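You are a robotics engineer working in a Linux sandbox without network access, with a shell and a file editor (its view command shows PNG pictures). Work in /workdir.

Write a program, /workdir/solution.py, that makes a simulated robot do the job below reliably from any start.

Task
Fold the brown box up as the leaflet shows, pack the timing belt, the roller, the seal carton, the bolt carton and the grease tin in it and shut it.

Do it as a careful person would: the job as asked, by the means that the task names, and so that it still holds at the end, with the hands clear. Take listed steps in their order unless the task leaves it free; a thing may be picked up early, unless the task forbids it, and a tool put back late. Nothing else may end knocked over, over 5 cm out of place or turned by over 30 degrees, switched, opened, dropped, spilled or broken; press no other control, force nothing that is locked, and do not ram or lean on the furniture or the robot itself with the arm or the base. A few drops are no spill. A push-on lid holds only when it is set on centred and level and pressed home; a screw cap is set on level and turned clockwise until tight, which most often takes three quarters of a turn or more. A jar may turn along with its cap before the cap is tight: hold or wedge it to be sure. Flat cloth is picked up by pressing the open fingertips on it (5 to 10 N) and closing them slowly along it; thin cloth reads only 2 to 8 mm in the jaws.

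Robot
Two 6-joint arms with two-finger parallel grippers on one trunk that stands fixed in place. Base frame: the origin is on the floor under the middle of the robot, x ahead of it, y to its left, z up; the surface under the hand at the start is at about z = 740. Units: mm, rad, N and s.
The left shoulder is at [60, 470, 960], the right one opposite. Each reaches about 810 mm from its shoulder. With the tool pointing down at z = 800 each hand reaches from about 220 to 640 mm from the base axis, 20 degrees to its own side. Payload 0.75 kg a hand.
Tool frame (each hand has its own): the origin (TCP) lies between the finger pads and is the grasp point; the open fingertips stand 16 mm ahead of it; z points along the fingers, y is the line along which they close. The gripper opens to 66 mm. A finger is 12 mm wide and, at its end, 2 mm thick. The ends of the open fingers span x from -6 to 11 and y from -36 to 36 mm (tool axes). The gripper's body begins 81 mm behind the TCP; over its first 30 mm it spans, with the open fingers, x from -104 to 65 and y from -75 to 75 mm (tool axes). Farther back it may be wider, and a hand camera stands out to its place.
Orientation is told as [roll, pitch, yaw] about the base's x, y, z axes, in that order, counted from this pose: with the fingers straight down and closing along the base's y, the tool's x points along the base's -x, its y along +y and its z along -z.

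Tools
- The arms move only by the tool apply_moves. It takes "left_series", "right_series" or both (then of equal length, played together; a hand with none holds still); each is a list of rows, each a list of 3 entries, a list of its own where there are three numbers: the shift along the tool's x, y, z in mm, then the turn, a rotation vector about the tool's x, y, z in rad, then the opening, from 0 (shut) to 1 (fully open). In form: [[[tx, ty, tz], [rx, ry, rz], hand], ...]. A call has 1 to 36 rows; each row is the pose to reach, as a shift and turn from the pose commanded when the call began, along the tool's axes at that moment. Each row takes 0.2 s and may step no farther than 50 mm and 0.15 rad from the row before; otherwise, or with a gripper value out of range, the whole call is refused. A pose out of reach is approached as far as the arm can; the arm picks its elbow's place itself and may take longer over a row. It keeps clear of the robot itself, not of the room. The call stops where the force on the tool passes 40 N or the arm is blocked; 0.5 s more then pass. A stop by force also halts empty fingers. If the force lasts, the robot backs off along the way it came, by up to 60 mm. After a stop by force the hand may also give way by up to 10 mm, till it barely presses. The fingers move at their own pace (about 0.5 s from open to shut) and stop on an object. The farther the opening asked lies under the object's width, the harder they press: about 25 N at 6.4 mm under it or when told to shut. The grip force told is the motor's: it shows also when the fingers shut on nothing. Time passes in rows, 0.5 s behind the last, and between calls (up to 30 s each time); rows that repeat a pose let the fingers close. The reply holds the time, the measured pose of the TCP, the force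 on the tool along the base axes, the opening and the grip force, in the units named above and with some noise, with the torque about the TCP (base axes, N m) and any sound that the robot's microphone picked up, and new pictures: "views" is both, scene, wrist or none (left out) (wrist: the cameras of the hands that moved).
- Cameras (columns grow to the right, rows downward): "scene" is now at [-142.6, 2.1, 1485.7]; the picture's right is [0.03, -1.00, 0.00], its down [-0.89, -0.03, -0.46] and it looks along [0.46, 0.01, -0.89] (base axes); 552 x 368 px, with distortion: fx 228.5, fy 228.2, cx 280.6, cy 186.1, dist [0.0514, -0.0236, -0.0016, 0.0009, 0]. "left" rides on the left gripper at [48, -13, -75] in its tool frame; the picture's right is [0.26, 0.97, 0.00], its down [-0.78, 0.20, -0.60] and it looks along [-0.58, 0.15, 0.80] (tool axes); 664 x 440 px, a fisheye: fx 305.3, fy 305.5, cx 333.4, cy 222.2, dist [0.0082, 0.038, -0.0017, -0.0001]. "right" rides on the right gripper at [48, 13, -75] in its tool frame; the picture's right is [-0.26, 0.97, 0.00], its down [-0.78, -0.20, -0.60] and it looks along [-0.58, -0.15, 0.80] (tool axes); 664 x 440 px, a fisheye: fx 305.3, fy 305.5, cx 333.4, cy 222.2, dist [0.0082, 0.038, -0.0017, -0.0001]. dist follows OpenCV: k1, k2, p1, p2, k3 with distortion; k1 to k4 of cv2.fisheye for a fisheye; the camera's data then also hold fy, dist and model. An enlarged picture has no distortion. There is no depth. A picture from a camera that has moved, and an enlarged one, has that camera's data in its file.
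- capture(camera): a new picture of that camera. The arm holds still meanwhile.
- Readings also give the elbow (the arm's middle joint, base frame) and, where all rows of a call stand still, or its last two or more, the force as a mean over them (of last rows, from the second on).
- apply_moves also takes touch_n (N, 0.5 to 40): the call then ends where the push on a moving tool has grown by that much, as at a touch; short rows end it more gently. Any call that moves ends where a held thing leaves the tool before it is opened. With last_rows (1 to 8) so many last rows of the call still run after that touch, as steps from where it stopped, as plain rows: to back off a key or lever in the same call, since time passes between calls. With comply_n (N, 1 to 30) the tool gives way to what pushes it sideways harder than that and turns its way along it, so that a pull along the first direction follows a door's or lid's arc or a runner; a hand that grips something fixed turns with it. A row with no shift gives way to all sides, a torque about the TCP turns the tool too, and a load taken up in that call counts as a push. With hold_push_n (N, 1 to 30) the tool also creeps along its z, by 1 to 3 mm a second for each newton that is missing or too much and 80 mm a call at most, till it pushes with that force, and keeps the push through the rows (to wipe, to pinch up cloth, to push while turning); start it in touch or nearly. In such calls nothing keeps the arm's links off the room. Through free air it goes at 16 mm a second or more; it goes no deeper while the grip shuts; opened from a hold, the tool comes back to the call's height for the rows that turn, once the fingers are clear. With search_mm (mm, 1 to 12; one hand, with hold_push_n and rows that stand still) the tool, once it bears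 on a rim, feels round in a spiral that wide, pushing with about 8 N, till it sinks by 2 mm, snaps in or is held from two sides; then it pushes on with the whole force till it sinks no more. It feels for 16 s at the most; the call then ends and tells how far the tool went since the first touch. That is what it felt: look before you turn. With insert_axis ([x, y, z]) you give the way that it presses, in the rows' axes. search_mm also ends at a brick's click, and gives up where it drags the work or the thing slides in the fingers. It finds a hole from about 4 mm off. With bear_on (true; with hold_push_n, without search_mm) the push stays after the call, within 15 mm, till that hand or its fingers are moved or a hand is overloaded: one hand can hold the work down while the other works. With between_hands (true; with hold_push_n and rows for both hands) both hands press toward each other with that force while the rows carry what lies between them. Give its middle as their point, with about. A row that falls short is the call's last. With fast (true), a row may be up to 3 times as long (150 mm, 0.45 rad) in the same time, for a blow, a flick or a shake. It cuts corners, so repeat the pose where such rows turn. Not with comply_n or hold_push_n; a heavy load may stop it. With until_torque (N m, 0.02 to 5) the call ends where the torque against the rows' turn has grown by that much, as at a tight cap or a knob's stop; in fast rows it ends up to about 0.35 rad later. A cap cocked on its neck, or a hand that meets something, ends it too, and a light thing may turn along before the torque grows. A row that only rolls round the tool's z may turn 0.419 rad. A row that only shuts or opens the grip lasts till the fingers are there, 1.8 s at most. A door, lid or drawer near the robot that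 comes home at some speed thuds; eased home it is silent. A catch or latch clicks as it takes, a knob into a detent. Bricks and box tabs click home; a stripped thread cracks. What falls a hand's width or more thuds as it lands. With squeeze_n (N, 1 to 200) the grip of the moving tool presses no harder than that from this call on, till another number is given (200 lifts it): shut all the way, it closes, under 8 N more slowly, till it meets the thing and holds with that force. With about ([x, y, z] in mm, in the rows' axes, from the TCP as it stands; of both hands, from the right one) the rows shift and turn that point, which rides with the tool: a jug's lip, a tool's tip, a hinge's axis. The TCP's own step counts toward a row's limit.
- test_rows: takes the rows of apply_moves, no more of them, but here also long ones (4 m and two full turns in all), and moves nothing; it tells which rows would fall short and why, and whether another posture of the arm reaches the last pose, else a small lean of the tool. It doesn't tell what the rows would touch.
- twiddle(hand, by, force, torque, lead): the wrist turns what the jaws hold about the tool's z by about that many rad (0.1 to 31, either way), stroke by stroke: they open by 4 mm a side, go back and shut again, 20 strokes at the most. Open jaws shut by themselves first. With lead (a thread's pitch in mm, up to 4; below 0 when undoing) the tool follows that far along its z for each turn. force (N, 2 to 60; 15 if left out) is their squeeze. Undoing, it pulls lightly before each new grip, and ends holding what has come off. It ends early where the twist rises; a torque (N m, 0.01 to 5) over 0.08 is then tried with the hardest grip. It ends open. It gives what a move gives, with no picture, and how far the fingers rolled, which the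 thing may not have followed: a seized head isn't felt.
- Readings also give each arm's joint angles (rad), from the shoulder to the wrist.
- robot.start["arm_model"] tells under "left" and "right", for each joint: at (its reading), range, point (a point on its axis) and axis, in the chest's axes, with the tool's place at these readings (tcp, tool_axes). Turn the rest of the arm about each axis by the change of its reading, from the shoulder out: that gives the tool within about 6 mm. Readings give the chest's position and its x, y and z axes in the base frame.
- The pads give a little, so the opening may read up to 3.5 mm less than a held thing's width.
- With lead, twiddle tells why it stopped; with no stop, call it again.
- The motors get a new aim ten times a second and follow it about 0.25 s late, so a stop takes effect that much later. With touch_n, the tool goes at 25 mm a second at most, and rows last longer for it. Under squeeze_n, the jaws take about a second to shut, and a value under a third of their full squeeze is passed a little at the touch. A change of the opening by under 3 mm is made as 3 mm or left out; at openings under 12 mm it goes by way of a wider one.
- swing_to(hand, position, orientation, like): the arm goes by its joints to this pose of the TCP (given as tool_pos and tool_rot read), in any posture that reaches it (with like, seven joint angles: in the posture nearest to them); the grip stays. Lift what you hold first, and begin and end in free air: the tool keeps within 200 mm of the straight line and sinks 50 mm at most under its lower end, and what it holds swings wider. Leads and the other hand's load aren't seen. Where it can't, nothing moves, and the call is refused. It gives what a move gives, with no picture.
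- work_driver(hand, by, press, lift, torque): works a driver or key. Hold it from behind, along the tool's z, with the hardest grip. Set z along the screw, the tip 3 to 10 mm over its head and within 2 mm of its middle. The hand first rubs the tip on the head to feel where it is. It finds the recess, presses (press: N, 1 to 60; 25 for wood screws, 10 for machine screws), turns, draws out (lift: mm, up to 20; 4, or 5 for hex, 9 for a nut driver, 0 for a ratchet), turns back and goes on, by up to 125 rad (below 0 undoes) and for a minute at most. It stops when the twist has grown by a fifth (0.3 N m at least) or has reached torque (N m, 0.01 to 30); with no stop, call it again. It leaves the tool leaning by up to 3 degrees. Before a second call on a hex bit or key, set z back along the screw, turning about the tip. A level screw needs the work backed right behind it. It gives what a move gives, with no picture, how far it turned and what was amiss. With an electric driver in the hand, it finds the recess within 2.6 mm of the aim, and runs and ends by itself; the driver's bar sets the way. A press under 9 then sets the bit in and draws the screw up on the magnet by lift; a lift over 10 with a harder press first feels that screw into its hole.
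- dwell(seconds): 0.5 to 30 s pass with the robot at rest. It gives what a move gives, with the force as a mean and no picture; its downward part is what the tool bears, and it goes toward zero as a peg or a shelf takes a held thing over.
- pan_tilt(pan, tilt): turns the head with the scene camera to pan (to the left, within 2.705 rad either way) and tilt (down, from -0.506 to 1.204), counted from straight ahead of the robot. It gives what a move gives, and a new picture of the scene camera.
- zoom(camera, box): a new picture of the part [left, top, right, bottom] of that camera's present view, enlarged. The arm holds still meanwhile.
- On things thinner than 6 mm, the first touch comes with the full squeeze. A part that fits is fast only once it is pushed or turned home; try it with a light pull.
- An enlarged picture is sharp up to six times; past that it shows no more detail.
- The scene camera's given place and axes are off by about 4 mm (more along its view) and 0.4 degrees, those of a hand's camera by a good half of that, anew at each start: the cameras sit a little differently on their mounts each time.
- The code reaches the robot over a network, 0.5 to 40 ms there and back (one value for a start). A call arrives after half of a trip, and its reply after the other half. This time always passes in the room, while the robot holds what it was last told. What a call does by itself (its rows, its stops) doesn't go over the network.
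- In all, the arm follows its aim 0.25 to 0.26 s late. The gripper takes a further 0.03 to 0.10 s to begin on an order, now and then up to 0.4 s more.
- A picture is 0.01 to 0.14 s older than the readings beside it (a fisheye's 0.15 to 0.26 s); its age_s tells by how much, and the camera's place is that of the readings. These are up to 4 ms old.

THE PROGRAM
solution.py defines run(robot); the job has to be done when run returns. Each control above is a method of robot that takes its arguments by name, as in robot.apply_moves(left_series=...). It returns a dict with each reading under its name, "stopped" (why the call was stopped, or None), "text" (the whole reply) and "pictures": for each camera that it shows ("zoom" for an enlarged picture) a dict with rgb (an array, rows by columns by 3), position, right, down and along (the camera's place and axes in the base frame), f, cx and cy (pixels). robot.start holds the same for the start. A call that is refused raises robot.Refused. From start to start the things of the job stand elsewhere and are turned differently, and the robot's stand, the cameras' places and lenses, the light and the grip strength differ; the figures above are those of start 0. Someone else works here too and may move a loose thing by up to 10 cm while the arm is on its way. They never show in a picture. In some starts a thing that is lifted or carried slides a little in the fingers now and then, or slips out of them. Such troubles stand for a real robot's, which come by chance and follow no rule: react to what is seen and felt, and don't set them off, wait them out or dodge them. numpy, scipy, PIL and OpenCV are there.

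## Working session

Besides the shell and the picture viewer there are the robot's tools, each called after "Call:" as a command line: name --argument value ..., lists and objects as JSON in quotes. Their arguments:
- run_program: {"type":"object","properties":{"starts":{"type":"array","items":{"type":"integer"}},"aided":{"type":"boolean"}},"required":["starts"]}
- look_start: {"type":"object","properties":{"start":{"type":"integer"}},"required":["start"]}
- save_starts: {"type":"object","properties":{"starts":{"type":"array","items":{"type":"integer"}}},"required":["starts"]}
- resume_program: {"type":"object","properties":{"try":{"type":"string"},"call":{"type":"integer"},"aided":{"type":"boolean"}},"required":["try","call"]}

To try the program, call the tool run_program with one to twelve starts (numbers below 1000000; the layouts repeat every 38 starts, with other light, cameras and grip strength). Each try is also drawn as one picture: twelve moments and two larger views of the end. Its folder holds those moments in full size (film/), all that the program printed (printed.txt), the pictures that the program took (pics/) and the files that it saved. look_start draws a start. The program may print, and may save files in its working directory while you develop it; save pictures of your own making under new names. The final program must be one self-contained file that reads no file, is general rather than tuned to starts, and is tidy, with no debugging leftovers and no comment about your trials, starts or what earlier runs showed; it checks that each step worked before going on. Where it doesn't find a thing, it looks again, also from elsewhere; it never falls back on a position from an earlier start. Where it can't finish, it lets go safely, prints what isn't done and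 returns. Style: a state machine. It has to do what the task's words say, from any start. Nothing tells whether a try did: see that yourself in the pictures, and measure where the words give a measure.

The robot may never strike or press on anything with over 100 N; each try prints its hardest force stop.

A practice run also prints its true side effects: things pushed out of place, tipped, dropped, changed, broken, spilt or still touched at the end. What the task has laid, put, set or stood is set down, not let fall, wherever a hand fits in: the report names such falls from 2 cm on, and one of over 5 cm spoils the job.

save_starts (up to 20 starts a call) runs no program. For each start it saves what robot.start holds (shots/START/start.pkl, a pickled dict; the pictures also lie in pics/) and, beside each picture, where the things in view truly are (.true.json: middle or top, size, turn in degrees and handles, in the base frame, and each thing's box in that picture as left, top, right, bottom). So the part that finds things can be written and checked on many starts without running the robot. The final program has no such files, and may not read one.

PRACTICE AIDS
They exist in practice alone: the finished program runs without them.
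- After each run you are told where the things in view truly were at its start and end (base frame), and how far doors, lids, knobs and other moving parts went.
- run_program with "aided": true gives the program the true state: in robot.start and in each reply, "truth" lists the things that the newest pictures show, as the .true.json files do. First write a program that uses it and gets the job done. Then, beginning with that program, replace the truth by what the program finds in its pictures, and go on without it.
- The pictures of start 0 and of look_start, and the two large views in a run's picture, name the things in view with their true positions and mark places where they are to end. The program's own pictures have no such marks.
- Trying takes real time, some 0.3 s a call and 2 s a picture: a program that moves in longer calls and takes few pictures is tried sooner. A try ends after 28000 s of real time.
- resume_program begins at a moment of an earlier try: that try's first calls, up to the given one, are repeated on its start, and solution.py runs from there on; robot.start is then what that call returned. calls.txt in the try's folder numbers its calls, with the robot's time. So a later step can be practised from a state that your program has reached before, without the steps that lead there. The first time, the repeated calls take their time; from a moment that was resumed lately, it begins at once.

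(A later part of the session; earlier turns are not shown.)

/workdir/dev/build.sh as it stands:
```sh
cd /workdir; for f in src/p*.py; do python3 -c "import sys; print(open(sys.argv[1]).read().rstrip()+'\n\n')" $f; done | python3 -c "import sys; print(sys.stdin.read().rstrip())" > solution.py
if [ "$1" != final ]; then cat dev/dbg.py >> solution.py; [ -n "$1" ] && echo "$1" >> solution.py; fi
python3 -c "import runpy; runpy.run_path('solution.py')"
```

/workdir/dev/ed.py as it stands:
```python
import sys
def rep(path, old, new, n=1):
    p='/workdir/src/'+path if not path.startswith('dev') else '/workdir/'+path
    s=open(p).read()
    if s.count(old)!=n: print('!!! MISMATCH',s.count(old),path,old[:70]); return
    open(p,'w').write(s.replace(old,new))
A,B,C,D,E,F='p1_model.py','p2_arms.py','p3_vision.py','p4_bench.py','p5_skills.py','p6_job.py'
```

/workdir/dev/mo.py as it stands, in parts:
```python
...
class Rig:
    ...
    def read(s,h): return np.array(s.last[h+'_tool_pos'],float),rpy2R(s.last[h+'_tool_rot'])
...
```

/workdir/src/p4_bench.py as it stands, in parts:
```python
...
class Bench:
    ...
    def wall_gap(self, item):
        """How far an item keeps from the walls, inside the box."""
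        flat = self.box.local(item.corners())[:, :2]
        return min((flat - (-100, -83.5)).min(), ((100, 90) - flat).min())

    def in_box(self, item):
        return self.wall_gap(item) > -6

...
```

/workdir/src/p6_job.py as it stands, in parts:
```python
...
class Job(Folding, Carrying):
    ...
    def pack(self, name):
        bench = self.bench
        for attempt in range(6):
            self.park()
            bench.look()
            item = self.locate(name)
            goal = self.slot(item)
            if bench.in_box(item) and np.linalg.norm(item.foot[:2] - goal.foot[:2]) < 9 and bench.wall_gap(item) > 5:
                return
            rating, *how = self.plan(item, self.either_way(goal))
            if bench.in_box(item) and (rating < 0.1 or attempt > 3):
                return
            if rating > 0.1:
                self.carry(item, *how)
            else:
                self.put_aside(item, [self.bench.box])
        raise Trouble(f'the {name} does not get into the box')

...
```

Call:
resume_program --try "121_start17" --call 556 --aided true

```text
start 17: the program ran to its end; ended at 1218 s after 85 calls; force stops 0; side effects: none; picture: runs/124_start17/film.png
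truly, at the start (base frame, mm): brown box middle [475.0, -14.0, 741.0], turned 8.0 degrees; timing belt middle [567.0, -311.0, 753.0], turned 85.0 degrees; brown box inside top [475.0, -12.0, 743.0], turned 8.0 degrees; roller middle [438.0, -391.0, 753.0], turned -54.0 degrees; seal carton middle [588.0, 481.0, 751.0], turned -112.0 degrees; bolt carton middle [431.0, 410.0, 752.0], turned 42.0 degrees; grease tin middle [657.0, 404.0, 752.0], turned 23.0 degrees; brown box lid flap middle [427.0, 315.0, 741.0], turned to 0.0 degrees (shut 90.0, open 0.0); brown box left side middle [351.0, -32.0, 741.0], turned to 0.0 degrees (shut 90.0, open 0.0); brown box left front ear middle [368.0, -148.0, 741.0], turned to -0.0 degrees (shut 90.0, open 0.0); brown box lid middle [442.0, 210.0, 741.0], turned to 0.0 degrees (shut 90.0, open 0.0); brown box right lid wing middle [556.0, 230.0, 741.0], turned to 0.0 degrees (shut 90.0, open 0.0); brown box left back ear middle [334.0, 82.0, 741.0], turned to 0.0 degrees (shut 90.0, open 0.0); brown box front wall middle [492.0, -128.0, 741.0], turned to -0.0 degrees (shut 90.0, open 0.0); brown box wall top middle [496.0, -155.0, 741.0], turned to -0.0 degrees (shut 90.0, open 0.0); brown box left lid wing middle [327.0, 197.0, 741.0], turned to 0.0 degrees (shut 90.0, open 0.0)
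truly, at the end (base frame, mm): brown box middle [427.0, -64.0, 742.0], turned -1.0 degrees; timing belt middle [574.0, -405.0, 753.0], turned 87.0 degrees; brown box inside top [427.0, -63.0, 743.0], turned -1.0 degrees; roller middle [309.0, -425.0, 753.0], turned -52.0 degrees; seal carton middle [588.0, 481.0, 751.0], turned -112.0 degrees; bolt carton middle [431.0, 410.0, 752.0], turned 42.0 degrees; grease tin middle [657.0, 404.0, 752.0], turned 23.0 degrees; brown box back wall middle [430.0, 51.0, 741.0], turned to -0.0 degrees (shut 90.0, open 0.0); brown box left back ear middle [354.0, 26.0, 765.0], turned to 89.6 degrees (shut 90.0, open 0.0); brown box lid middle [432.0, 162.0, 741.0], turned to 0.0 degrees (shut 90.0, open 0.0); brown box right back ear middle [503.0, 24.0, 765.0], turned to 86.1 degrees (shut 90.0, open 0.0); brown box left lid wing middle [336.0, 168.0, 760.0], turned to 91.9 degrees (shut 90.0, open 0.0); brown box right lid wing middle [530.0, 163.0, 760.0], turned to 86.9 degrees (shut 90.0, open 0.0); brown box left side middle [325.0, -62.0, 766.0], turned to 90.1 degrees (shut 90.0, open 0.0); brown box right side middle [528.0, -67.0, 766.0], turned to 90.8 degrees (shut 90.0, open 0.0); brown box lid flap middle [435.0, 268.0, 742.0], turned to 0.4 degrees (shut 90.0, open 0.0)
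truly, parts that move: brown box lid flap turns from 90 (shut) to 0 (open) degrees: 0 at the start, 0 to 0.4 on the way, 0.4 at the end; brown box left side turns from 90 (shut) to 0 (open) degrees: 0 at the start, 0 to 156.8 on the way, 90.1 at the end; brown box left front ear turns from 90 (shut) to 0 (open) degrees: -0 at the start, -65.3 to 145.5 on the way, 89.6 at the end; brown box lid turns from 90 (shut) to 0 (open) degrees: 0 at the start, -0.4 to 0.2 on the way, 0 at the end; brown box right lid wing turns from 90 (shut) to 0 (open) degrees: 0 at the start, 0 to 161.8 on the way, 86.9 at the end; brown box left back ear turns from 90 (shut) to 0 (open) degrees: 0 at the start, -65.3 to 160.4 on the way, 89.6 at the end; brown box front wall turns from 90 (shut) to 0 (open) degrees: -0 at the start, -0.2 to 90.7 on the way, 89.4 at the end; brown box wall top turns from 90 (shut) to 0 (open) degrees: -0 at the start, -0 to 98.2 on the way, 93.5 at the end
```

```bash
cd /workdir && cut -c1-200 runs/124_start17/printed.txt | grep -v "^ *$" | head -50; python3 dev/pinchstat.py '124_*'
```

```text
restored /workdir/runs/121_start17/st_1055.4_348.pkl 1055.4
== raise the near wing @call 557 t=1056
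  look0[560] s q=0.99 at [412.5 -50.3   4.8] err [5.5 7.9 3. ]
  drag[567] [425. -60.   0.]
  look1[570] s q=0.99 at [427.5 -59.    0.5] err [ 6.5  4.6 -2.1]
  spot s timing belt [ 538.1 -376.7  740. ] [ 7.1  7.3 -0.1]
  plan[571] ('timing belt', np.float64(0.87), 'right', (90, 0), array([ 580., -400.,  740.]))
  spot r timing belt [ 543.  -380.1  740. ] [12.   3.9  4.1]
  look2[587] s q=0.99 at [427.4 -58.9   0.5] err [ 6.4  4.7 -2.1]
  look3[595] l q=0.99 at [428.4 -58.3   0.6] err [2.8 5.7 0.8] nw=1/0
  look4[607] l q=0.99 at [428.6 -57.7   0.3] err [2.4 6.5 0.8] nw=21/21
  look5[619] l q=0.99 at [428.9 -58.8  -0.7] err [2.3 6.  0.6] nw=45/46
  look6[638] l q=0.99 at [428.6 -59.1  -0.6] err [2.  5.7 0.7] nw=95/92
== raise the flap @call 641 t=1218
Not done: raise the flap, slide the box between the hands, pack the timing belt, pack the roller, pack the seal carton, pack the bolt carton, pack the grease tin, raise the lid, shut the box.
final fs=91 fbe=86 fwg=87 ns=90 nbe=90 nw=92
124_start17 598 wing l x310 z -1.2 -1.2 Fz 20.0 14.0 9.0 | sq err [-0.1, 3.2, -1.1] F [-13, 4, 21] w 48.9 | end w 38.9 g 10 | nw=1/0 -> nw=21/21
124_start17 610 wing l x311 z -1.1 -1.3 Fz 21.0 14.0 16.0 | sq err [-0.3, 3.3, -1.1] F [-15, 4, 16] w 43.5 | end w 31.6 g 7 | nw=21/21 -> nw=45/46
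```

```bash
cd /workdir && cat > /tmp/e.py <<'EOF'
exec(open('/workdir/dev/ed.py').read())
rep(F, '''            if bench.in_box(item) and np.linalg.norm(item.foot[:2] - goal.foot[:2]) < 9 and bench.wall_gap(item) > 5:
''', '''            if attempt and np.linalg.norm(item.foot[:2] - goal.foot[:2]) < 9 and bench.wall_gap(item) > 5:
''')
EOF
python3 /tmp/e.py && sh dev/build.sh "MAX_FAIL=9"; cat dev/ev.sh
```

```text
# ev.sh RUN [width]: notable events
grep -v '^ *$' /workdir/runs/$1/printed.txt | grep -E '^(Failed|Not done|The box|final|Trace|.*Error)|NOTE|drag\[|tug\[|MISSING|^==' | grep -v "held thing" | sed -E 's/\(the readings.*//; s/  +/ /g; s/stopped in row [0-9]+ //; s/ @call / @/' | awk '/^==/{h=$0; next} {if(h!=""){printf "%s:\n", h; h=""} print}' | cut -c1-${2:-140}
```

Call:
run_program --starts '[46,47,55,60,61,63,53,56,38,39,40,41]' --aided true

```text
start 46: the program ran to its end; ended at 1788 s after 933 calls; force stops 0; side effects: none; picture: runs/125_start46/film.png
truly, at the start (base frame, mm): brown box middle [440.0, -31.0, 741.0], turned 21.0 degrees; timing belt middle [650.0, -291.0, 753.0], turned 123.0 degrees; brown box inside top [439.0, -29.0, 743.0], turned 21.0 degrees; roller middle [338.0, -337.0, 753.0], turned 136.0 degrees; seal carton middle [572.0, 373.0, 751.0], turned -51.0 degrees; bolt carton middle [411.0, 435.0, 752.0], turned -66.0 degrees; grease tin middle [702.0, 471.0, 752.0], turned 134.0 degrees; brown box right lid wing middle [467.0, 225.0, 741.0], turned to 0.0 degrees (shut 90.0, open 0.0); brown box left side middle [322.0, -75.0, 741.0], turned to 0.0 degrees (shut 90.0, open 0.0); brown box lid flap middle [323.0, 280.0, 741.0], turned to 0.0 degrees (shut 90.0, open 0.0); brown box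 left back ear middle [282.0, 33.0, 741.0], turned to 0.0 degrees (shut 90.0, open 0.0); brown box lid middle [360.0, 181.0, 741.0], turned to 0.0 degrees (shut 90.0, open 0.0); brown box left front ear middle [364.0, -185.0, 741.0], turned to -0.0 degrees (shut 90.0, open 0.0); brown box back wall middle [399.0, 78.0, 741.0], turned to -0.0 degrees (shut 90.0, open 0.0); brown box right back ear middle [517.0, 121.0, 741.0], turned to 0.0 degrees (shut 90.0, open 0.0); brown box front wall middle [481.0, -139.0, 741.0], turned to -0.0 degrees (shut 90.0, open 0.0)
truly, at the end (base frame, mm): brown box middle [375.0, -21.0, 741.0], turned -1.0 degrees; timing belt middle [321.0, -18.0, 756.0], turned -91.0 degrees; brown box inside top [375.0, -19.0, 743.0], turned -1.0 degrees; vice jaw middle [283.0, -680.0, 950.0], slid to -0.0 (shut 0.0, open 80.0); vice screw bar middle [208.0, -680.0, 926.0], turned to -0.0 degrees (shut 0.0, open 200.0)
truly, parts that move: brown box right lid wing turns from 90 (shut) to 0 (open) degrees: 0 at the start, 0 to 165.2 on the way, 92.5 at the end; brown box left side turns from 90 (shut) to 0 (open) degrees: 0 at the start, 0 to 158.9 on the way, 89.5 at the end; brown box lid flap turns from 90 (shut) to 0 (open) degrees: 0 at the start, 0 to 112 on the way, 86.8 at the end; brown box left back ear turns from 90 (shut) to 0 (open) degrees: 0 at the start, -72.1 to 157.1 on the way, 89.4 at the end; brown box lid turns from 90 (shut) to 0 (open) degrees: 0 at the start, -0.3 to 92.8 on the way, 92.8 at the end; brown box left front ear turns from 90 (shut) to 0 (open) degrees: -0 at the start, -72.1 to 146.6 on the way, 89.6 at the end; brown box back wall turns from 90 (shut) to 0 (open) degrees: -0 at the start, -0.2 to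 90.5 on the way, 87.4 at the end; brown box right back ear turns from 90 (shut) to 0 (open) degrees: 0 at the start, -73.1 to 159.3 on the way, 89.4 at the end

start 47: the program ran to its end; ended at 1816 s after 980 calls; force stops 0; side effects: none; picture: runs/125_start47/film.png
truly, at the start (base frame, mm): brown box middle [424.0, -45.0, 741.0], turned 24.0 degrees; timing belt middle [679.0, -362.0, 753.0], turned 136.0 degrees; brown box inside top [423.0, -43.0, 743.0], turned 24.0 degrees; roller middle [486.0, -381.0, 753.0], turned 6.0 degrees; seal carton middle [325.0, 376.0, 751.0], turned -63.0 degrees; bolt carton middle [467.0, 343.0, 752.0], turned -101.0 degrees; grease tin middle [560.0, 256.0, 752.0], turned -109.0 degrees; brown box left side middle [309.0, -96.0, 741.0], turned to 0.0 degrees (shut 90.0, open 0.0); brown box left front ear middle [357.0, -203.0, 741.0], turned to -0.0 degrees (shut 90.0, open 0.0); brown box left back ear middle [263.0, 9.0, 741.0], turned to 0.0 degrees (shut 90.0, open 0.0); brown box front wall middle [471.0, -151.0, 741.0], turned to -0.0 degrees (shut 90.0, open 0.0); brown box wall top middle [482.0, -176.0, 741.0], turned to -0.0 degrees (shut 90.0, open 0.0); brown box lid middle [332.0, 162.0, 741.0], turned to -0.0 degrees (shut 90.0, open 0.0); brown box back wall middle [377.0, 61.0, 741.0], turned to -0.0 degrees (shut 90.0, open 0.0); brown box inner wall middle [493.0, -200.0, 741.0], turned to -0.0 degrees (shut 90.0, open 0.0); brown box lid flap middle [289.0, 259.0, 741.0], turned to 0.0 degrees (shut 90.0, open 0.0)
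truly, at the end (base frame, mm): brown box middle [375.0, -24.0, 741.0], turned 0.0 degrees; timing belt middle [324.0, -19.0, 756.0], turned -90.0 degrees; brown box inside top [375.0, -22.0, 743.0], turned 0.0 degrees; vice jaw middle [283.0, -780.0, 950.0], slid to -0.0 (shut 0.0, open 80.0); vice screw bar middle [208.0, -780.0, 926.0], turned to -0.0 degrees (shut 0.0, open 200.0); scrap tray middle [525.0, 710.0, 753.0], turned -90.0 degrees
truly, parts that move: brown box left side turns from 90 (shut) to 0 (open) degrees: 0 at the start, 0 to 158.2 on the way, 89.5 at the end; brown box left front ear turns from 90 (shut) to 0 (open) degrees: -0 at the start, -69 to 147.4 on the way, 89.6 at the end; brown box left back ear turns from 90 (shut) to 0 (open) degrees: 0 at the start, -68.9 to 160 on the way, 89.4 at the end; brown box front wall turns from 90 (shut) to 0 (open) degrees: -0 at the start, -0.2 to 90.7 on the way, 89.4 at the end; brown box wall top turns from 90 (shut) to 0 (open) degrees: -0 at the start, -0 to 97.4 on the way, 92.5 at the end; brown box lid turns from 90 (shut) to 0 (open) degrees: -0 at the start, -0.4 to 92.7 on the way, 92.7 at the end; brown box back wall turns from 90 (shut) to 0 (open) degrees: -0 at the start, -0.2 to 90.5 on the way, 87.4 at the end; brown box inner wall turns from 90 (shut) to 0 (open) degrees: -0 at the start, -0 to 109.5 on the way, 86.7 at the end

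start 55: the program ran to its end; ended at 1787 s after 950 calls; force stops 0; side effects: none; picture: runs/125_start55/film.png
truly, at the start (base frame, mm): brown box middle [475.0, -14.0, 741.0], turned 8.0 degrees; timing belt middle [567.0, -311.0, 753.0], turned 85.0 degrees; brown box inside top [475.0, -12.0, 743.0], turned 8.0 degrees; roller middle [438.0, -391.0, 753.0], turned -54.0 degrees; seal carton middle [588.0, 481.0, 751.0], turned -112.0 degrees; bolt carton middle [431.0, 410.0, 752.0], turned 42.0 degrees; grease tin middle [657.0, 404.0, 752.0], turned 23.0 degrees; brown box left side middle [351.0, -32.0, 741.0], turned to 0.0 degrees (shut 90.0, open 0.0); brown box left front ear middle [368.0, -148.0, 741.0], turned to -0.0 degrees (shut 90.0, open 0.0); brown box left lid wing middle [327.0, 197.0, 741.0], turned to 0.0 degrees (shut 90.0, open 0.0); brown box lid middle [442.0, 210.0, 741.0], turned to 0.0 degrees (shut 90.0, open 0.0); brown box left back ear middle [334.0, 82.0, 741.0], turned to 0.0 degrees (shut 90.0, open 0.0); brown box back wall middle [458.0, 101.0, 741.0], turned to -0.0 degrees (shut 90.0, open 0.0); brown box lid flap middle [427.0, 315.0, 741.0], turned to 0.0 degrees (shut 90.0, open 0.0); brown box front wall middle [492.0, -128.0, 741.0], turned to -0.0 degrees (shut 90.0, open 0.0); brown box wall top middle [496.0, -155.0, 741.0], turned to -0.0 degrees (shut 90.0, open 0.0)
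truly, at the end (base frame, mm): brown box middle [370.0, -31.0, 741.0], turned -1.0 degrees; timing belt middle [316.0, -22.0, 756.0], turned 87.0 degrees; brown box inside top [370.0, -30.0, 743.0], turned -1.0 degrees; seal carton middle [374.0, 7.0, 754.0], turned 179.0 degrees; vice jaw middle [283.0, -680.0, 950.0], slid to -0.0 (shut 0.0, open 80.0); vice screw bar middle [208.0, -680.0, 926.0], turned to -0.0 degrees (shut 0.0, open 200.0)
truly, parts that move: brown box left side turns from 90 (shut) to 0 (open) degrees: 0 at the start, 0 to 157.2 on the way, 89.5 at the end; brown box left front ear turns from 90 (shut) to 0 (open) degrees: -0 at the start, -66.3 to 147.7 on the way, 89.6 at the end; brown box left lid wing turns from 90 (shut) to 0 (open) degrees: 0 at the start, 0 to 161.2 on the way, 89.3 at the end; brown box lid turns from 90 (shut) to 0 (open) degrees: 0 at the start, -1.2 to 92.7 on the way, 92.7 at the end; brown box left back ear turns from 90 (shut) to 0 (open) degrees: 0 at the start, -66.3 to 157.3 on the way, 89.4 at the end; brown box back wall turns from 90 (shut) to 0 (open) degrees: -0 at the start, -0.2 to 90.5 on the way, 87.3 at the end; brown box lid flap turns from 90 (shut) to 0 (open) degrees: 0 at the start, 0 to 107.4 on the way, 86.9 at the end; brown box front wall turns from 90 (shut) to 0 (open) degrees: -0 at the start, -0.2 to 90.6 on the way, 89.4 at the end

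start 60: the program ran to its end; ended at 1721 s after 925 calls; force stops 0; side effects: none; picture: runs/125_start60/film.png
truly, at the start (base frame, mm): brown box middle [482.0, -4.0, 741.0], turned -12.0 degrees; timing belt middle [644.0, -331.0, 753.0], turned 160.0 degrees; brown box inside top [482.0, -2.0, 743.0], turned -12.0 degrees; roller middle [364.0, -315.0, 753.0], turned -45.0 degrees; seal carton middle [511.0, 508.0, 751.0], turned -134.0 degrees; bolt carton middle [445.0, 362.0, 752.0], turned -119.0 degrees; grease tin middle [611.0, 397.0, 752.0], turned -66.0 degrees; brown box left lid wing middle [417.0, 245.0, 741.0], turned to 0.0 degrees (shut 90.0, open 0.0); brown box left back ear middle [383.0, 135.0, 741.0], turned to 0.0 degrees (shut 90.0, open 0.0); brown box left front ear middle [335.0, -93.0, 741.0], turned to -0.0 degrees (shut 90.0, open 0.0); brown box lid middle [529.0, 217.0, 741.0], turned to 0.0 degrees (shut 90.0, open 0.0); brown box left side middle [359.0, 22.0, 741.0], turned to 0.0 degrees (shut 90.0, open 0.0); brown box back wall middle [506.0, 109.0, 741.0], turned to -0.0 degrees (shut 90.0, open 0.0); brown box lid flap middle [551.0, 321.0, 741.0], turned to 0.0 degrees (shut 90.0, open 0.0); brown box front wall middle [458.0, -117.0, 741.0], turned to -0.0 degrees (shut 90.0, open 0.0); brown box wall top middle [452.0, -144.0, 741.0], turned to -0.0 degrees (shut 90.0, open 0.0)
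truly, at the end (base frame, mm): brown box middle [370.0, -25.0, 741.0], turned 0.0 degrees; timing belt middle [316.0, -17.0, 756.0], turned -90.0 degrees; brown box inside top [370.0, -24.0, 743.0], turned 0.0 degrees; vice jaw middle [283.0, -730.0, 950.0], slid to -0.0 (shut 0.0, open 80.0); vice screw bar middle [208.0, -730.0, 926.0], turned to -0.0 degrees (shut 0.0, open 200.0)
truly, parts that move: brown box left lid wing turns from 90 (shut) to 0 (open) degrees: 0 at the start, 0 to 160.9 on the way, 90.3 at the end; brown box left back ear turns from 90 (shut) to 0 (open) degrees: 0 at the start, -70.3 to 158 on the way, 89.4 at the end; brown box left front ear turns from 90 (shut) to 0 (open) degrees: -0 at the start, -70.3 to 146.9 on the way, 89.6 at the end; brown box lid turns from 90 (shut) to 0 (open) degrees: 0 at the start, -0.4 to 92.7 on the way, 92.7 at the end; brown box left side turns from 90 (shut) to 0 (open) degrees: 0 at the start, 0 to 158.7 on the way, 89.5 at the end; brown box back wall turns from 90 (shut) to 0 (open) degrees: -0 at the start, -0.2 to 90.5 on the way, 87.3 at the end; brown box lid flap turns from 90 (shut) to 0 (open) degrees: 0 at the start, 0 to 110.8 on the way, 86.8 at the end; brown box front wall turns from 90 (shut) to 0 (open) degrees: -0 at the start, -0.2 to 90.6 on the way, 89.4 at the end

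start 61: the program ran to its end; ended at 1918 s after 989 calls; force stops 4, the hardest at 40 N; side effects: none; picture: runs/125_start61/film.png
truly, at the start (base frame, mm): brown box middle [440.0, 3.0, 741.0], turned 4.0 degrees; timing belt middle [516.0, -339.0, 753.0], turned 76.0 degrees; brown box inside top [440.0, 5.0, 743.0], turned 4.0 degrees; roller middle [605.0, -318.0, 753.0], turned 121.0 degrees; seal carton middle [319.0, 528.0, 751.0], turned 10.0 degrees; bolt carton middle [765.0, 384.0, 752.0], turned 44.0 degrees; grease tin middle [665.0, 448.0, 752.0], turned 56.0 degrees; brown box left front ear middle [323.0, -123.0, 741.0], turned to -0.0 degrees (shut 90.0, open 0.0); brown box left side middle [315.0, -6.0, 741.0], turned to 0.0 degrees (shut 90.0, open 0.0); brown box front wall middle [448.0, -113.0, 741.0], turned to -0.0 degrees (shut 90.0, open 0.0); brown box wall top middle [450.0, -140.0, 741.0], turned to -0.0 degrees (shut 90.0, open 0.0); brown box left back ear middle [307.0, 109.0, 741.0], turned to 0.0 degrees (shut 90.0, open 0.0); brown box inner wall middle [452.0, -167.0, 741.0], turned to 0.0 degrees (shut 90.0, open 0.0); scrap tray middle [525.0, 810.0, 753.0], turned -90.0 degrees; brown box back wall middle [432.0, 118.0, 741.0], turned to -0.0 degrees (shut 90.0, open 0.0); brown box right front ear middle [574.0, -106.0, 741.0], turned to -0.0 degrees (shut 90.0, open 0.0)
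truly, at the end (base frame, mm): brown box middle [372.0, -20.0, 741.0], turned 2.0 degrees; timing belt middle [319.0, -19.0, 756.0], turned 92.0 degrees; brown box inside top [372.0, -18.0, 743.0], turned 2.0 degrees; vice jaw middle [283.0, -680.0, 950.0], slid to -0.0 (shut 0.0, open 80.0); vice screw bar middle [208.0, -680.0, 926.0], turned to -0.0 degrees (shut 0.0, open 200.0)
truly, parts that move: brown box left front ear turns from 90 (shut) to 0 (open) degrees: -0 at the start, -72.1 to 149.1 on the way, 89.6 at the end; brown box left side turns from 90 (shut) to 0 (open) degrees: 0 at the start, 0 to 158.9 on the way, 89.3 at the end; brown box front wall turns from 90 (shut) to 0 (open) degrees: -0 at the start, -0.2 to 90.5 on the way, 89.4 at the end; brown box wall top turns from 90 (shut) to 0 (open) degrees: -0 at the start, -0.1 to 97.2 on the way, 91.5 at the end; brown box left back ear turns from 90 (shut) to 0 (open) degrees: 0 at the start, -72 to 161.7 on the way, 89.4 at the end; brown box inner wall turns from 90 (shut) to 0 (open) degrees: 0 at the start, 0 to 109.6 on the way, 87.6 at the end; brown box back wall turns from 90 (shut) to 0 (open) degrees: -0 at the start, -0.2 to 90.5 on the way, 87.4 at the end; brown box right front ear turns from 90 (shut) to 0 (open) degrees: -0 at the start, -66 to 161.2 on the way, 89.6 at the end

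start 63: the program ran to its end; ended at 1730 s after 939 calls; force stops 0; side effects: none; picture: runs/125_start63/film.png
truly, at the start (base frame, mm): brown box middle [374.0, -213.0, 741.0], turned -7.0 degrees; timing belt middle [560.0, -484.0, 753.0], turned -148.0 degrees; brown box inside top [374.0, -211.0, 743.0], turned -7.0 degrees; roller middle [357.0, -438.0, 753.0], turned -145.0 degrees; seal carton middle [600.0, 130.0, 751.0], turned -18.0 degrees; bolt carton middle [432.0, 269.0, 752.0], turned 15.0 degrees; grease tin middle [294.0, 265.0, 752.0], turned -24.0 degrees; brown box left lid wing middle [286.0, 29.0, 741.0], turned to 0.0 degrees (shut 90.0, open 0.0); brown box lid middle [400.0, 12.0, 741.0], turned to 0.0 degrees (shut 90.0, open 0.0); brown box lid flap middle [413.0, 117.0, 741.0], turned to 0.0 degrees (shut 90.0, open 0.0); brown box inner wall middle [354.0, -382.0, 741.0], turned to 0.0 degrees (shut 90.0, open 0.0); brown box right front ear middle [485.0, -344.0, 741.0], turned to -0.0 degrees (shut 90.0, open 0.0); brown box wall top middle [357.0, -355.0, 741.0], turned to -0.0 degrees (shut 90.0, open 0.0); brown box front wall middle [361.0, -328.0, 741.0], turned to -0.0 degrees (shut 90.0, open 0.0); brown box left back ear middle [263.0, -84.0, 741.0], turned to 0.0 degrees (shut 90.0, open 0.0); brown box back wall middle [388.0, -98.0, 741.0], turned to -0.0 degrees (shut 90.0, open 0.0)
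truly, at the end (base frame, mm): brown box middle [362.0, -16.0, 741.0], turned 1.0 degrees; timing belt middle [309.0, -9.0, 756.0], turned -88.0 degrees; brown box inside top [362.0, -14.0, 743.0], turned 1.0 degrees; scrap tray middle [475.0, 610.0, 753.0], turned -90.0 degrees; vice jaw middle [233.0, -880.0, 950.0], slid to -0.0 (shut 0.0, open 80.0); vice screw bar middle [158.0, -880.0, 926.0], turned to -0.0 degrees (shut 0.0, open 200.0)
truly, parts that move: brown box left lid wing turns from 90 (shut) to 0 (open) degrees: 0 at the start, 0 to 159.9 on the way, 89.6 at the end; brown box lid turns from 90 (shut) to 0 (open) degrees: 0 at the start, -0.4 to 92.7 on the way, 92.7 at the end; brown box lid flap turns from 90 (shut) to 0 (open) degrees: 0 at the start, 0 to 112.2 on the way, 86.9 at the end; brown box inner wall turns from 90 (shut) to 0 (open) degrees: 0 at the start, 0 to 109.5 on the way, 86.7 at the end; brown box right front ear turns from 90 (shut) to 0 (open) degrees: -0 at the start, -78.1 to 147.7 on the way, 89.6 at the end; brown box wall top turns from 90 (shut) to 0 (open) degrees: -0 at the start, -0 to 97.4 on the way, 92.4 at the end; brown box front wall turns from 90 (shut) to 0 (open) degrees: -0 at the start, -1.2 to 90.6 on the way, 89.4 at the end; brown box left back ear turns from 90 (shut) to 0 (open) degrees: 0 at the start, -72.3 to 158.2 on the way, 89.4 at the end

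start 53: the program ran to its end; ended at 1803 s after 953 calls; force stops 0; side effects: none; picture: runs/125_start53/film.png
truly, at the start (base frame, mm): brown box middle [411.0, -88.0, 741.0], turned -11.0 degrees; timing belt middle [704.0, -333.0, 753.0], turned 121.0 degrees; brown box inside top [412.0, -86.0, 743.0], turned -11.0 degrees; roller middle [508.0, -453.0, 753.0], turned 67.0 degrees; seal carton middle [339.0, 365.0, 751.0], turned 151.0 degrees; bolt carton middle [516.0, 348.0, 752.0], turned 82.0 degrees; grease tin middle [727.0, 370.0, 752.0], turned -102.0 degrees; brown box left side middle [288.0, -63.0, 741.0], turned to 0.0 degrees (shut 90.0, open 0.0); brown box left front ear middle [265.0, -178.0, 741.0], turned to -0.0 degrees (shut 90.0, open 0.0); brown box front wall middle [388.0, -201.0, 741.0], turned to -0.0 degrees (shut 90.0, open 0.0); brown box wall top middle [383.0, -228.0, 741.0], turned to -0.0 degrees (shut 90.0, open 0.0); brown box inner wall middle [378.0, -254.0, 741.0], turned to 0.0 degrees (shut 90.0, open 0.0); brown box left lid wing middle [343.0, 160.0, 741.0], turned to 0.0 degrees (shut 90.0, open 0.0); brown box left back ear middle [311.0, 50.0, 741.0], turned to 0.0 degrees (shut 90.0, open 0.0); brown box lid middle [456.0, 134.0, 741.0], turned to 0.0 degrees (shut 90.0, open 0.0); brown box back wall middle [434.0, 26.0, 741.0], turned to -0.0 degrees (shut 90.0, open 0.0)
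truly, at the end (base frame, mm): brown box middle [373.0, -27.0, 741.0], turned 0.0 degrees; timing belt middle [319.0, -23.0, 756.0], turned -91.0 degrees; brown box inside top [373.0, -25.0, 743.0], turned 0.0 degrees; seal carton middle [378.0, 11.0, 754.0], turned -90.0 degrees; vice jaw middle [283.0, -780.0, 950.0], slid to -0.0 (shut 0.0, open 80.0); vice screw bar middle [208.0, -780.0, 926.0], turned to -0.0 degrees (shut 0.0, open 200.0); scrap tray middle [525.0, 710.0, 753.0], turned -90.0 degrees
truly, parts that move: brown box left side turns from 90 (shut) to 0 (open) degrees: 0 at the start, 0 to 159 on the way, 89.5 at the end; brown box left front ear turns from 90 (shut) to 0 (open) degrees: -0 at the start, -71.5 to 144.8 on the way, 89.6 at the end; brown box front wall turns from 90 (shut) to 0 (open) degrees: -0 at the start, -0.2 to 90.7 on the way, 89.4 at the end; brown box wall top turns from 90 (shut) to 0 (open) degrees: -0 at the start, -0 to 97.8 on the way, 92.7 at the end; brown box inner wall turns from 90 (shut) to 0 (open) degrees: 0 at the start, 0 to 109.5 on the way, 86.5 at the end; brown box left lid wing turns from 90 (shut) to 0 (open) degrees: 0 at the start, 0 to 160.1 on the way, 90.3 at the end; brown box left back ear turns from 90 (shut) to 0 (open) degrees: 0 at the start, -71.4 to 155.9 on the way, 89.4 at the end; brown box lid turns from 90 (shut) to 0 (open) degrees: 0 at the start, -0.9 to 92.7 on the way, 92.7 at the end

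start 56: the program ran to its end; ended at 1814 s after 990 calls; force stops 2, the hardest at 40 N; side effects: none; picture: runs/125_start56/film.png
truly, at the start (base frame, mm): brown box middle [348.0, -157.0, 741.0], turned 7.0 degrees; timing belt middle [463.0, -467.0, 753.0], turned 128.0 degrees; brown box inside top [348.0, -156.0, 743.0], turned 7.0 degrees; roller middle [298.0, -490.0, 753.0], turned 42.0 degrees; seal carton middle [575.0, 200.0, 751.0], turned -99.0 degrees; bolt carton middle [366.0, 359.0, 752.0], turned 98.0 degrees; grease tin middle [480.0, 279.0, 752.0], turned 152.0 degrees; brown box lid middle [319.0, 67.0, 741.0], turned to 0.0 degrees (shut 90.0, open 0.0); brown box front wall middle [363.0, -272.0, 741.0], turned to -0.0 degrees (shut 90.0, open 0.0); brown box left lid wing middle [204.0, 55.0, 741.0], turned to 0.0 degrees (shut 90.0, open 0.0); brown box lid flap middle [306.0, 172.0, 741.0], turned to 0.0 degrees (shut 90.0, open 0.0); brown box wall top middle [366.0, -299.0, 741.0], turned to -0.0 degrees (shut 90.0, open 0.0); brown box inner wall middle [370.0, -326.0, 741.0], turned to 0.0 degrees (shut 90.0, open 0.0); brown box back wall middle [333.0, -43.0, 741.0], turned to -0.0 degrees (shut 90.0, open 0.0); brown box left front ear middle [238.0, -290.0, 741.0], turned to -0.0 degrees (shut 90.0, open 0.0); brown box left side middle [223.0, -173.0, 741.0], turned to 0.0 degrees (shut 90.0, open 0.0)
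truly, at the end (base frame, mm): brown box middle [370.0, -28.0, 741.0], turned -1.0 degrees; timing belt middle [315.0, -20.0, 756.0], turned 88.0 degrees; brown box inside top [370.0, -27.0, 743.0], turned -1.0 degrees; scrap tray middle [375.0, 660.0, 753.0], turned -90.0 degrees; vice jaw middle [133.0, -830.0, 950.0], slid to -0.0 (shut 0.0, open 80.0)
truly, parts that move: brown box lid turns from 90 (shut) to 0 (open) degrees: 0 at the start, -0.3 to 90.5 on the way, 90.5 at the end; brown box front wall turns from 90 (shut) to 0 (open) degrees: -0 at the start, -0.2 to 90.7 on the way, 89.4 at the end; brown box left lid wing turns from 90 (shut) to 0 (open) degrees: 0 at the start, 0 to 159.2 on the way, 89.5 at the end; brown box lid flap turns from 90 (shut) to 0 (open) degrees: 0 at the start, 0 to 109.6 on the way, 89.7 at the end; brown box wall top turns from 90 (shut) to 0 (open) degrees: -0 at the start, -0 to 98 on the way, 88.1 at the end; brown box inner wall turns from 90 (shut) to 0 (open) degrees: 0 at the start, -1.5 to 109.6 on the way, 91.1 at the end; brown box back wall turns from 90 (shut) to 0 (open) degrees: -0 at the start, -0.2 to 90.5 on the way, 90 at the end; brown box left front ear turns from 90 (shut) to 0 (open) degrees: -0 at the start, -68.2 to 147.9 on the way, 89.6 at the end

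start 38: the program ran to its end; ended at 1709 s after 933 calls; force stops 1, the hardest at 40 N; side effects: none; picture: runs/125_start38/film.png
truly, at the start (base frame, mm): brown box middle [386.0, -140.0, 741.0], turned -10.0 degrees; timing belt middle [377.0, -413.0, 753.0], turned -6.0 degrees; brown box inside top [387.0, -138.0, 743.0], turned -10.0 degrees; roller middle [679.0, -340.0, 753.0], turned 98.0 degrees; seal carton middle [429.0, 380.0, 751.0], turned -71.0 degrees; bolt carton middle [488.0, 258.0, 752.0], turned 88.0 degrees; grease tin middle [315.0, 238.0, 752.0], turned 60.0 degrees; brown box left lid wing middle [312.0, 106.0, 741.0], turned to 0.0 degrees (shut 90.0, open 0.0); brown box lid middle [426.0, 83.0, 741.0], turned to 0.0 degrees (shut 90.0, open 0.0); brown box left back ear middle [283.0, -5.0, 741.0], turned to 0.0 degrees (shut 90.0, open 0.0); brown box lid flap middle [444.0, 187.0, 741.0], turned to 0.0 degrees (shut 90.0, open 0.0); brown box back wall middle [406.0, -26.0, 741.0], turned to -0.0 degrees (shut 90.0, open 0.0); brown box left side middle [263.0, -118.0, 741.0], turned to 0.0 degrees (shut 90.0, open 0.0); brown box right lid wing middle [540.0, 66.0, 741.0], turned to 0.0 degrees (shut 90.0, open 0.0); brown box left front ear middle [242.0, -234.0, 741.0], turned to -0.0 degrees (shut 90.0, open 0.0); brown box front wall middle [366.0, -254.0, 741.0], turned to -0.0 degrees (shut 90.0, open 0.0)
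truly, at the end (base frame, mm): brown box middle [370.0, -25.0, 741.0], turned 1.0 degrees; timing belt middle [313.0, -21.0, 756.0], turned 92.0 degrees; brown box inside top [370.0, -23.0, 743.0], turned 1.0 degrees; seal carton middle [373.0, 13.0, 754.0], turned 90.0 degrees; vice jaw middle [233.0, -830.0, 950.0], slid to -0.0 (shut 0.0, open 80.0); vice screw bar middle [158.0, -830.0, 926.0], turned to -0.0 degrees (shut 0.0, open 200.0); scrap tray middle [475.0, 660.0, 753.0], turned -90.0 degrees
truly, parts that move: brown box left lid wing turns from 90 (shut) to 0 (open) degrees: 0 at the start, 0 to 159.3 on the way, 89.5 at the end; brown box lid turns from 90 (shut) to 0 (open) degrees: 0 at the start, -0.4 to 92.9 on the way, 92.9 at the end; brown box left back ear turns from 90 (shut) to 0 (open) degrees: 0 at the start, -69.4 to 157.6 on the way, 89.4 at the end; brown box lid flap turns from 90 (shut) to 0 (open) degrees: 0 at the start, 0 to 112.6 on the way, 86.7 at the end; brown box back wall turns from 90 (shut) to 0 (open) degrees: -0 at the start, -0.2 to 90.5 on the way, 87.4 at the end; brown box left side turns from 90 (shut) to 0 (open) degrees: 0 at the start, 0 to 158.4 on the way, 89.5 at the end; brown box right lid wing turns from 90 (shut) to 0 (open) degrees: 0 at the start, 0 to 163.9 on the way, 87.7 at the end; brown box left front ear turns from 90 (shut) to 0 (open) degrees: -0 at the start, -69.5 to 160 on the way, 89.6 at the end

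start 39: the program ran to its end; ended at 1711 s after 932 calls; force stops 0; side effects: none; picture: runs/125_start39/film.png
truly, at the start (base frame, mm): brown box middle [422.0, -105.0, 741.0], turned -4.0 degrees; timing belt middle [437.0, -501.0, 753.0], turned -66.0 degrees; brown box inside top [422.0, -104.0, 743.0], turned -4.0 degrees; roller middle [279.0, -335.0, 753.0], turned -10.0 degrees; seal carton middle [477.0, 392.0, 751.0], turned 101.0 degrees; bolt carton middle [693.0, 340.0, 752.0], turned -98.0 degrees; grease tin middle [298.0, 277.0, 752.0], turned 91.0 degrees; brown box left lid wing middle [324.0, 132.0, 741.0], turned to 0.0 degrees (shut 90.0, open 0.0); brown box left side middle [297.0, -96.0, 741.0], turned to 0.0 degrees (shut 90.0, open 0.0); brown box lid middle [439.0, 120.0, 741.0], turned to 0.0 degrees (shut 90.0, open 0.0); brown box left back ear middle [306.0, 19.0, 741.0], turned to 0.0 degrees (shut 90.0, open 0.0); brown box left front ear middle [288.0, -213.0, 741.0], turned to -0.0 degrees (shut 90.0, open 0.0); brown box lid flap middle [447.0, 226.0, 741.0], turned to 0.0 degrees (shut 90.0, open 0.0); brown box back wall middle [431.0, 10.0, 741.0], turned to -0.0 degrees (shut 90.0, open 0.0); brown box front wall middle [413.0, -221.0, 741.0], turned to -0.0 degrees (shut 90.0, open 0.0); brown box wall top middle [411.0, -248.0, 741.0], turned to -0.0 degrees (shut 90.0, open 0.0)
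truly, at the end (base frame, mm): brown box middle [374.0, -21.0, 741.0], turned 1.0 degrees; timing belt middle [320.0, -17.0, 756.0], turned -91.0 degrees; brown box inside top [374.0, -19.0, 743.0], turned 1.0 degrees; vice jaw middle [233.0, -780.0, 950.0], slid to -0.0 (shut 0.0, open 80.0); vice screw bar middle [158.0, -780.0, 926.0], turned to -0.0 degrees (shut 0.0, open 200.0); scrap tray middle [475.0, 710.0, 753.0], turned -90.0 degrees
truly, parts that move: brown box left lid wing turns from 90 (shut) to 0 (open) degrees: 0 at the start, 0 to 160.2 on the way, 89.3 at the end; brown box left side turns from 90 (shut) to 0 (open) degrees: 0 at the start, 0 to 158.3 on the way, 89.5 at the end; brown box lid turns from 90 (shut) to 0 (open) degrees: 0 at the start, -0.4 to 93.3 on the way, 93.3 at the end; brown box left back ear turns from 90 (shut) to 0 (open) degrees: 0 at the start, -69.6 to 158.9 on the way, 89.4 at the end; brown box left front ear turns from 90 (shut) to 0 (open) degrees: -0 at the start, -69.7 to 159.6 on the way, 89.6 at the end; brown box lid flap turns from 90 (shut) to 0 (open) degrees: 0 at the start, 0 to 111.5 on the way, 86.4 at the end; brown box back wall turns from 90 (shut) to 0 (open) degrees: -0 at the start, -0.2 to 90.5 on the way, 87.4 at the end; brown box front wall turns from 90 (shut) to 0 (open) degrees: -0 at the start, -0.4 to 90.5 on the way, 89.4 at the end

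start 40: the program ran to its end; ended at 2257 s after 1050 calls; force stops 1, the hardest at 40 N; side effects: kit bolts on the floor; picture: runs/125_start40/film.png
truly, at the start (base frame, mm): brown box middle [449.0, -161.0, 741.0], turned 22.0 degrees; timing belt middle [586.0, -441.0, 753.0], turned 124.0 degrees; brown box inside top [449.0, -160.0, 743.0], turned 22.0 degrees; roller middle [352.0, -389.0, 753.0], turned 175.0 degrees; seal carton middle [553.0, 197.0, 751.0], turned -159.0 degrees; bolt carton middle [350.0, 249.0, 752.0], turned -121.0 degrees; grease tin middle [645.0, 351.0, 752.0], turned 112.0 degrees; brown box left side middle [333.0, -208.0, 741.0], turned to 0.0 degrees (shut 90.0, open 0.0); brown box left back ear middle [290.0, -101.0, 741.0], turned to 0.0 degrees (shut 90.0, open 0.0); brown box left front ear middle [377.0, -317.0, 741.0], turned to -0.0 degrees (shut 90.0, open 0.0); brown box back wall middle [406.0, -54.0, 741.0], turned to -0.0 degrees (shut 90.0, open 0.0); brown box front wall middle [492.0, -269.0, 741.0], turned to -0.0 degrees (shut 90.0, open 0.0); brown box wall top middle [503.0, -294.0, 741.0], turned to -0.0 degrees (shut 90.0, open 0.0); brown box inner wall middle [513.0, -319.0, 741.0], turned to 0.0 degrees (shut 90.0, open 0.0); brown box left lid wing middle [257.0, 9.0, 741.0], turned to 0.0 degrees (shut 90.0, open 0.0); brown box lid flap middle [326.0, 147.0, 741.0], turned to 0.0 degrees (shut 90.0, open 0.0)
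truly, at the end (base frame, mm): brown box middle [354.0, 44.0, 741.0], turned 6.0 degrees; timing belt middle [301.0, 49.0, 756.0], turned 96.0 degrees; brown box inside top [354.0, 46.0, 743.0], turned 6.0 degrees; roller middle [420.0, 24.0, 756.0], turned 1.0 degrees; seal carton middle [358.0, 81.0, 754.0], turned 6.0 degrees; bolt carton middle [116.0, 407.0, 18.0], turned -177.0 degrees; grease tin middle [645.0, 351.0, 752.0], turned 112.0 degrees; brown box lid flap middle [318.0, 373.0, 748.0], turned to 19.6 degrees (shut 90.0, open 0.0); vice jaw middle [283.0, -830.0, 950.0], slid to -0.0 (shut 0.0, open 80.0); vice screw bar middle [208.0, -830.0, 926.0], turned to -0.0 degrees (shut 0.0, open 200.0); brown box left lid wing middle [233.0, 262.0, 760.0], turned to 92.4 degrees (shut 90.0, open 0.0); brown box lid middle [329.0, 269.0, 742.0], turned to -0.1 degrees (shut 90.0, open 0.0); brown box right lid wing middle [426.0, 283.0, 760.0], turned to 87.1 degrees (shut 90.0, open 0.0); scrap tray middle [525.0, 660.0, 753.0], turned -90.0 degrees
truly, parts that move: brown box left side turns from 90 (shut) to 0 (open) degrees: 0 at the start, 0 to 159.4 on the way, 89.9 at the end; brown box left back ear turns from 90 (shut) to 0 (open) degrees: 0 at the start, -73.6 to 159 on the way, 88.5 at the end; brown box left front ear turns from 90 (shut) to 0 (open) degrees: -0 at the start, -73.7 to 149.6 on the way, 89.6 at the end; brown box back wall turns from 90 (shut) to 0 (open) degrees: -0 at the start, -0.2 to 0.4 on the way, 0 at the end; brown box front wall turns from 90 (shut) to 0 (open) degrees: -0 at the start, -0.2 to 90.5 on the way, 89.4 at the end; brown box wall top turns from 90 (shut) to 0 (open) degrees: -0 at the start, -0 to 97.4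 on the way, 92.3 at the end; brown box inner wall turns from 90 (shut) to 0 (open) degrees: 0 at the start, 0 to 110.5 on the way, 86.9 at the end; brown box left lid wing turns from 90 (shut) to 0 (open) degrees: 0 at the start, 0 to 160 on the way, 92.4 at the end

start 41: the program ran to its end; ended at 1791 s after 967 calls; force stops 2, the hardest at 40 N; side effects: none; picture: runs/125_start41/film.png
truly, at the start (base frame, mm): brown box middle [471.0, -46.0, 741.0], turned -5.0 degrees; timing belt middle [647.0, -276.0, 753.0], turned -160.0 degrees; brown box inside top [471.0, -44.0, 743.0], turned -5.0 degrees; roller middle [495.0, -353.0, 753.0], turned -121.0 degrees; seal carton middle [696.0, 361.0, 751.0], turned 65.0 degrees; bolt carton middle [570.0, 406.0, 752.0], turned -100.0 degrees; grease tin middle [358.0, 323.0, 752.0], turned 149.0 degrees; brown box left lid wing middle [375.0, 193.0, 741.0], turned to 0.0 degrees (shut 90.0, open 0.0); brown box left back ear middle [355.0, 80.0, 741.0], turned to 0.0 degrees (shut 90.0, open 0.0); brown box left side middle [346.0, -35.0, 741.0], turned to 0.0 degrees (shut 90.0, open 0.0); brown box left front ear middle [336.0, -152.0, 741.0], turned to -0.0 degrees (shut 90.0, open 0.0); brown box lid middle [490.0, 180.0, 741.0], turned to 0.0 degrees (shut 90.0, open 0.0); brown box back wall middle [480.0, 70.0, 741.0], turned to -0.0 degrees (shut 90.0, open 0.0); brown box lid flap middle [499.0, 286.0, 741.0], turned to 0.0 degrees (shut 90.0, open 0.0); brown box front wall middle [461.0, -161.0, 741.0], turned to -0.0 degrees (shut 90.0, open 0.0); brown box wall top middle [459.0, -188.0, 741.0], turned to -0.0 degrees (shut 90.0, open 0.0)
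truly, at the end (base frame, mm): brown box middle [369.0, -28.0, 741.0], turned 0.0 degrees; timing belt middle [315.0, -20.0, 756.0], turned -92.0 degrees; brown box inside top [369.0, -26.0, 743.0], turned 0.0 degrees; seal carton middle [376.0, 9.0, 754.0], turned 90.0 degrees; vice jaw middle [283.0, -730.0, 950.0], slid to -0.0 (shut 0.0, open 80.0); vice screw bar middle [208.0, -730.0, 926.0], turned to -0.0 degrees (shut 0.0, open 200.0)
truly, parts that move: brown box left lid wing turns from 90 (shut) to 0 (open) degrees: 0 at the start, 0 to 160.8 on the way, 89.4 at the end; brown box left back ear turns from 90 (shut) to 0 (open) degrees: 0 at the start, -70.2 to 156.8 on the way, 89.4 at the end; brown box left side turns from 90 (shut) to 0 (open) degrees: 0 at the start, 0 to 158.6 on the way, 89.5 at the end; brown box left front ear turns from 90 (shut) to 0 (open) degrees: -0 at the start, -70.3 to 143.8 on the way, 89.6 at the end; brown box lid turns from 90 (shut) to 0 (open) degrees: 0 at the start, -0.4 to 92.7 on the way, 92.7 at the end; brown box back wall turns from 90 (shut) to 0 (open) degrees: -0 at the start, -0.2 to 90.5 on the way, 87.3 at the end; brown box lid flap turns from 90 (shut) to 0 (open) degrees: 0 at the start, 0 to 112.7 on the way, 86.8 at the end; brown box front wall turns from 90 (shut) to 0 (open) degrees: -0 at the start, -0.2 to 90.7 on the way, 89.4 at the end
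```

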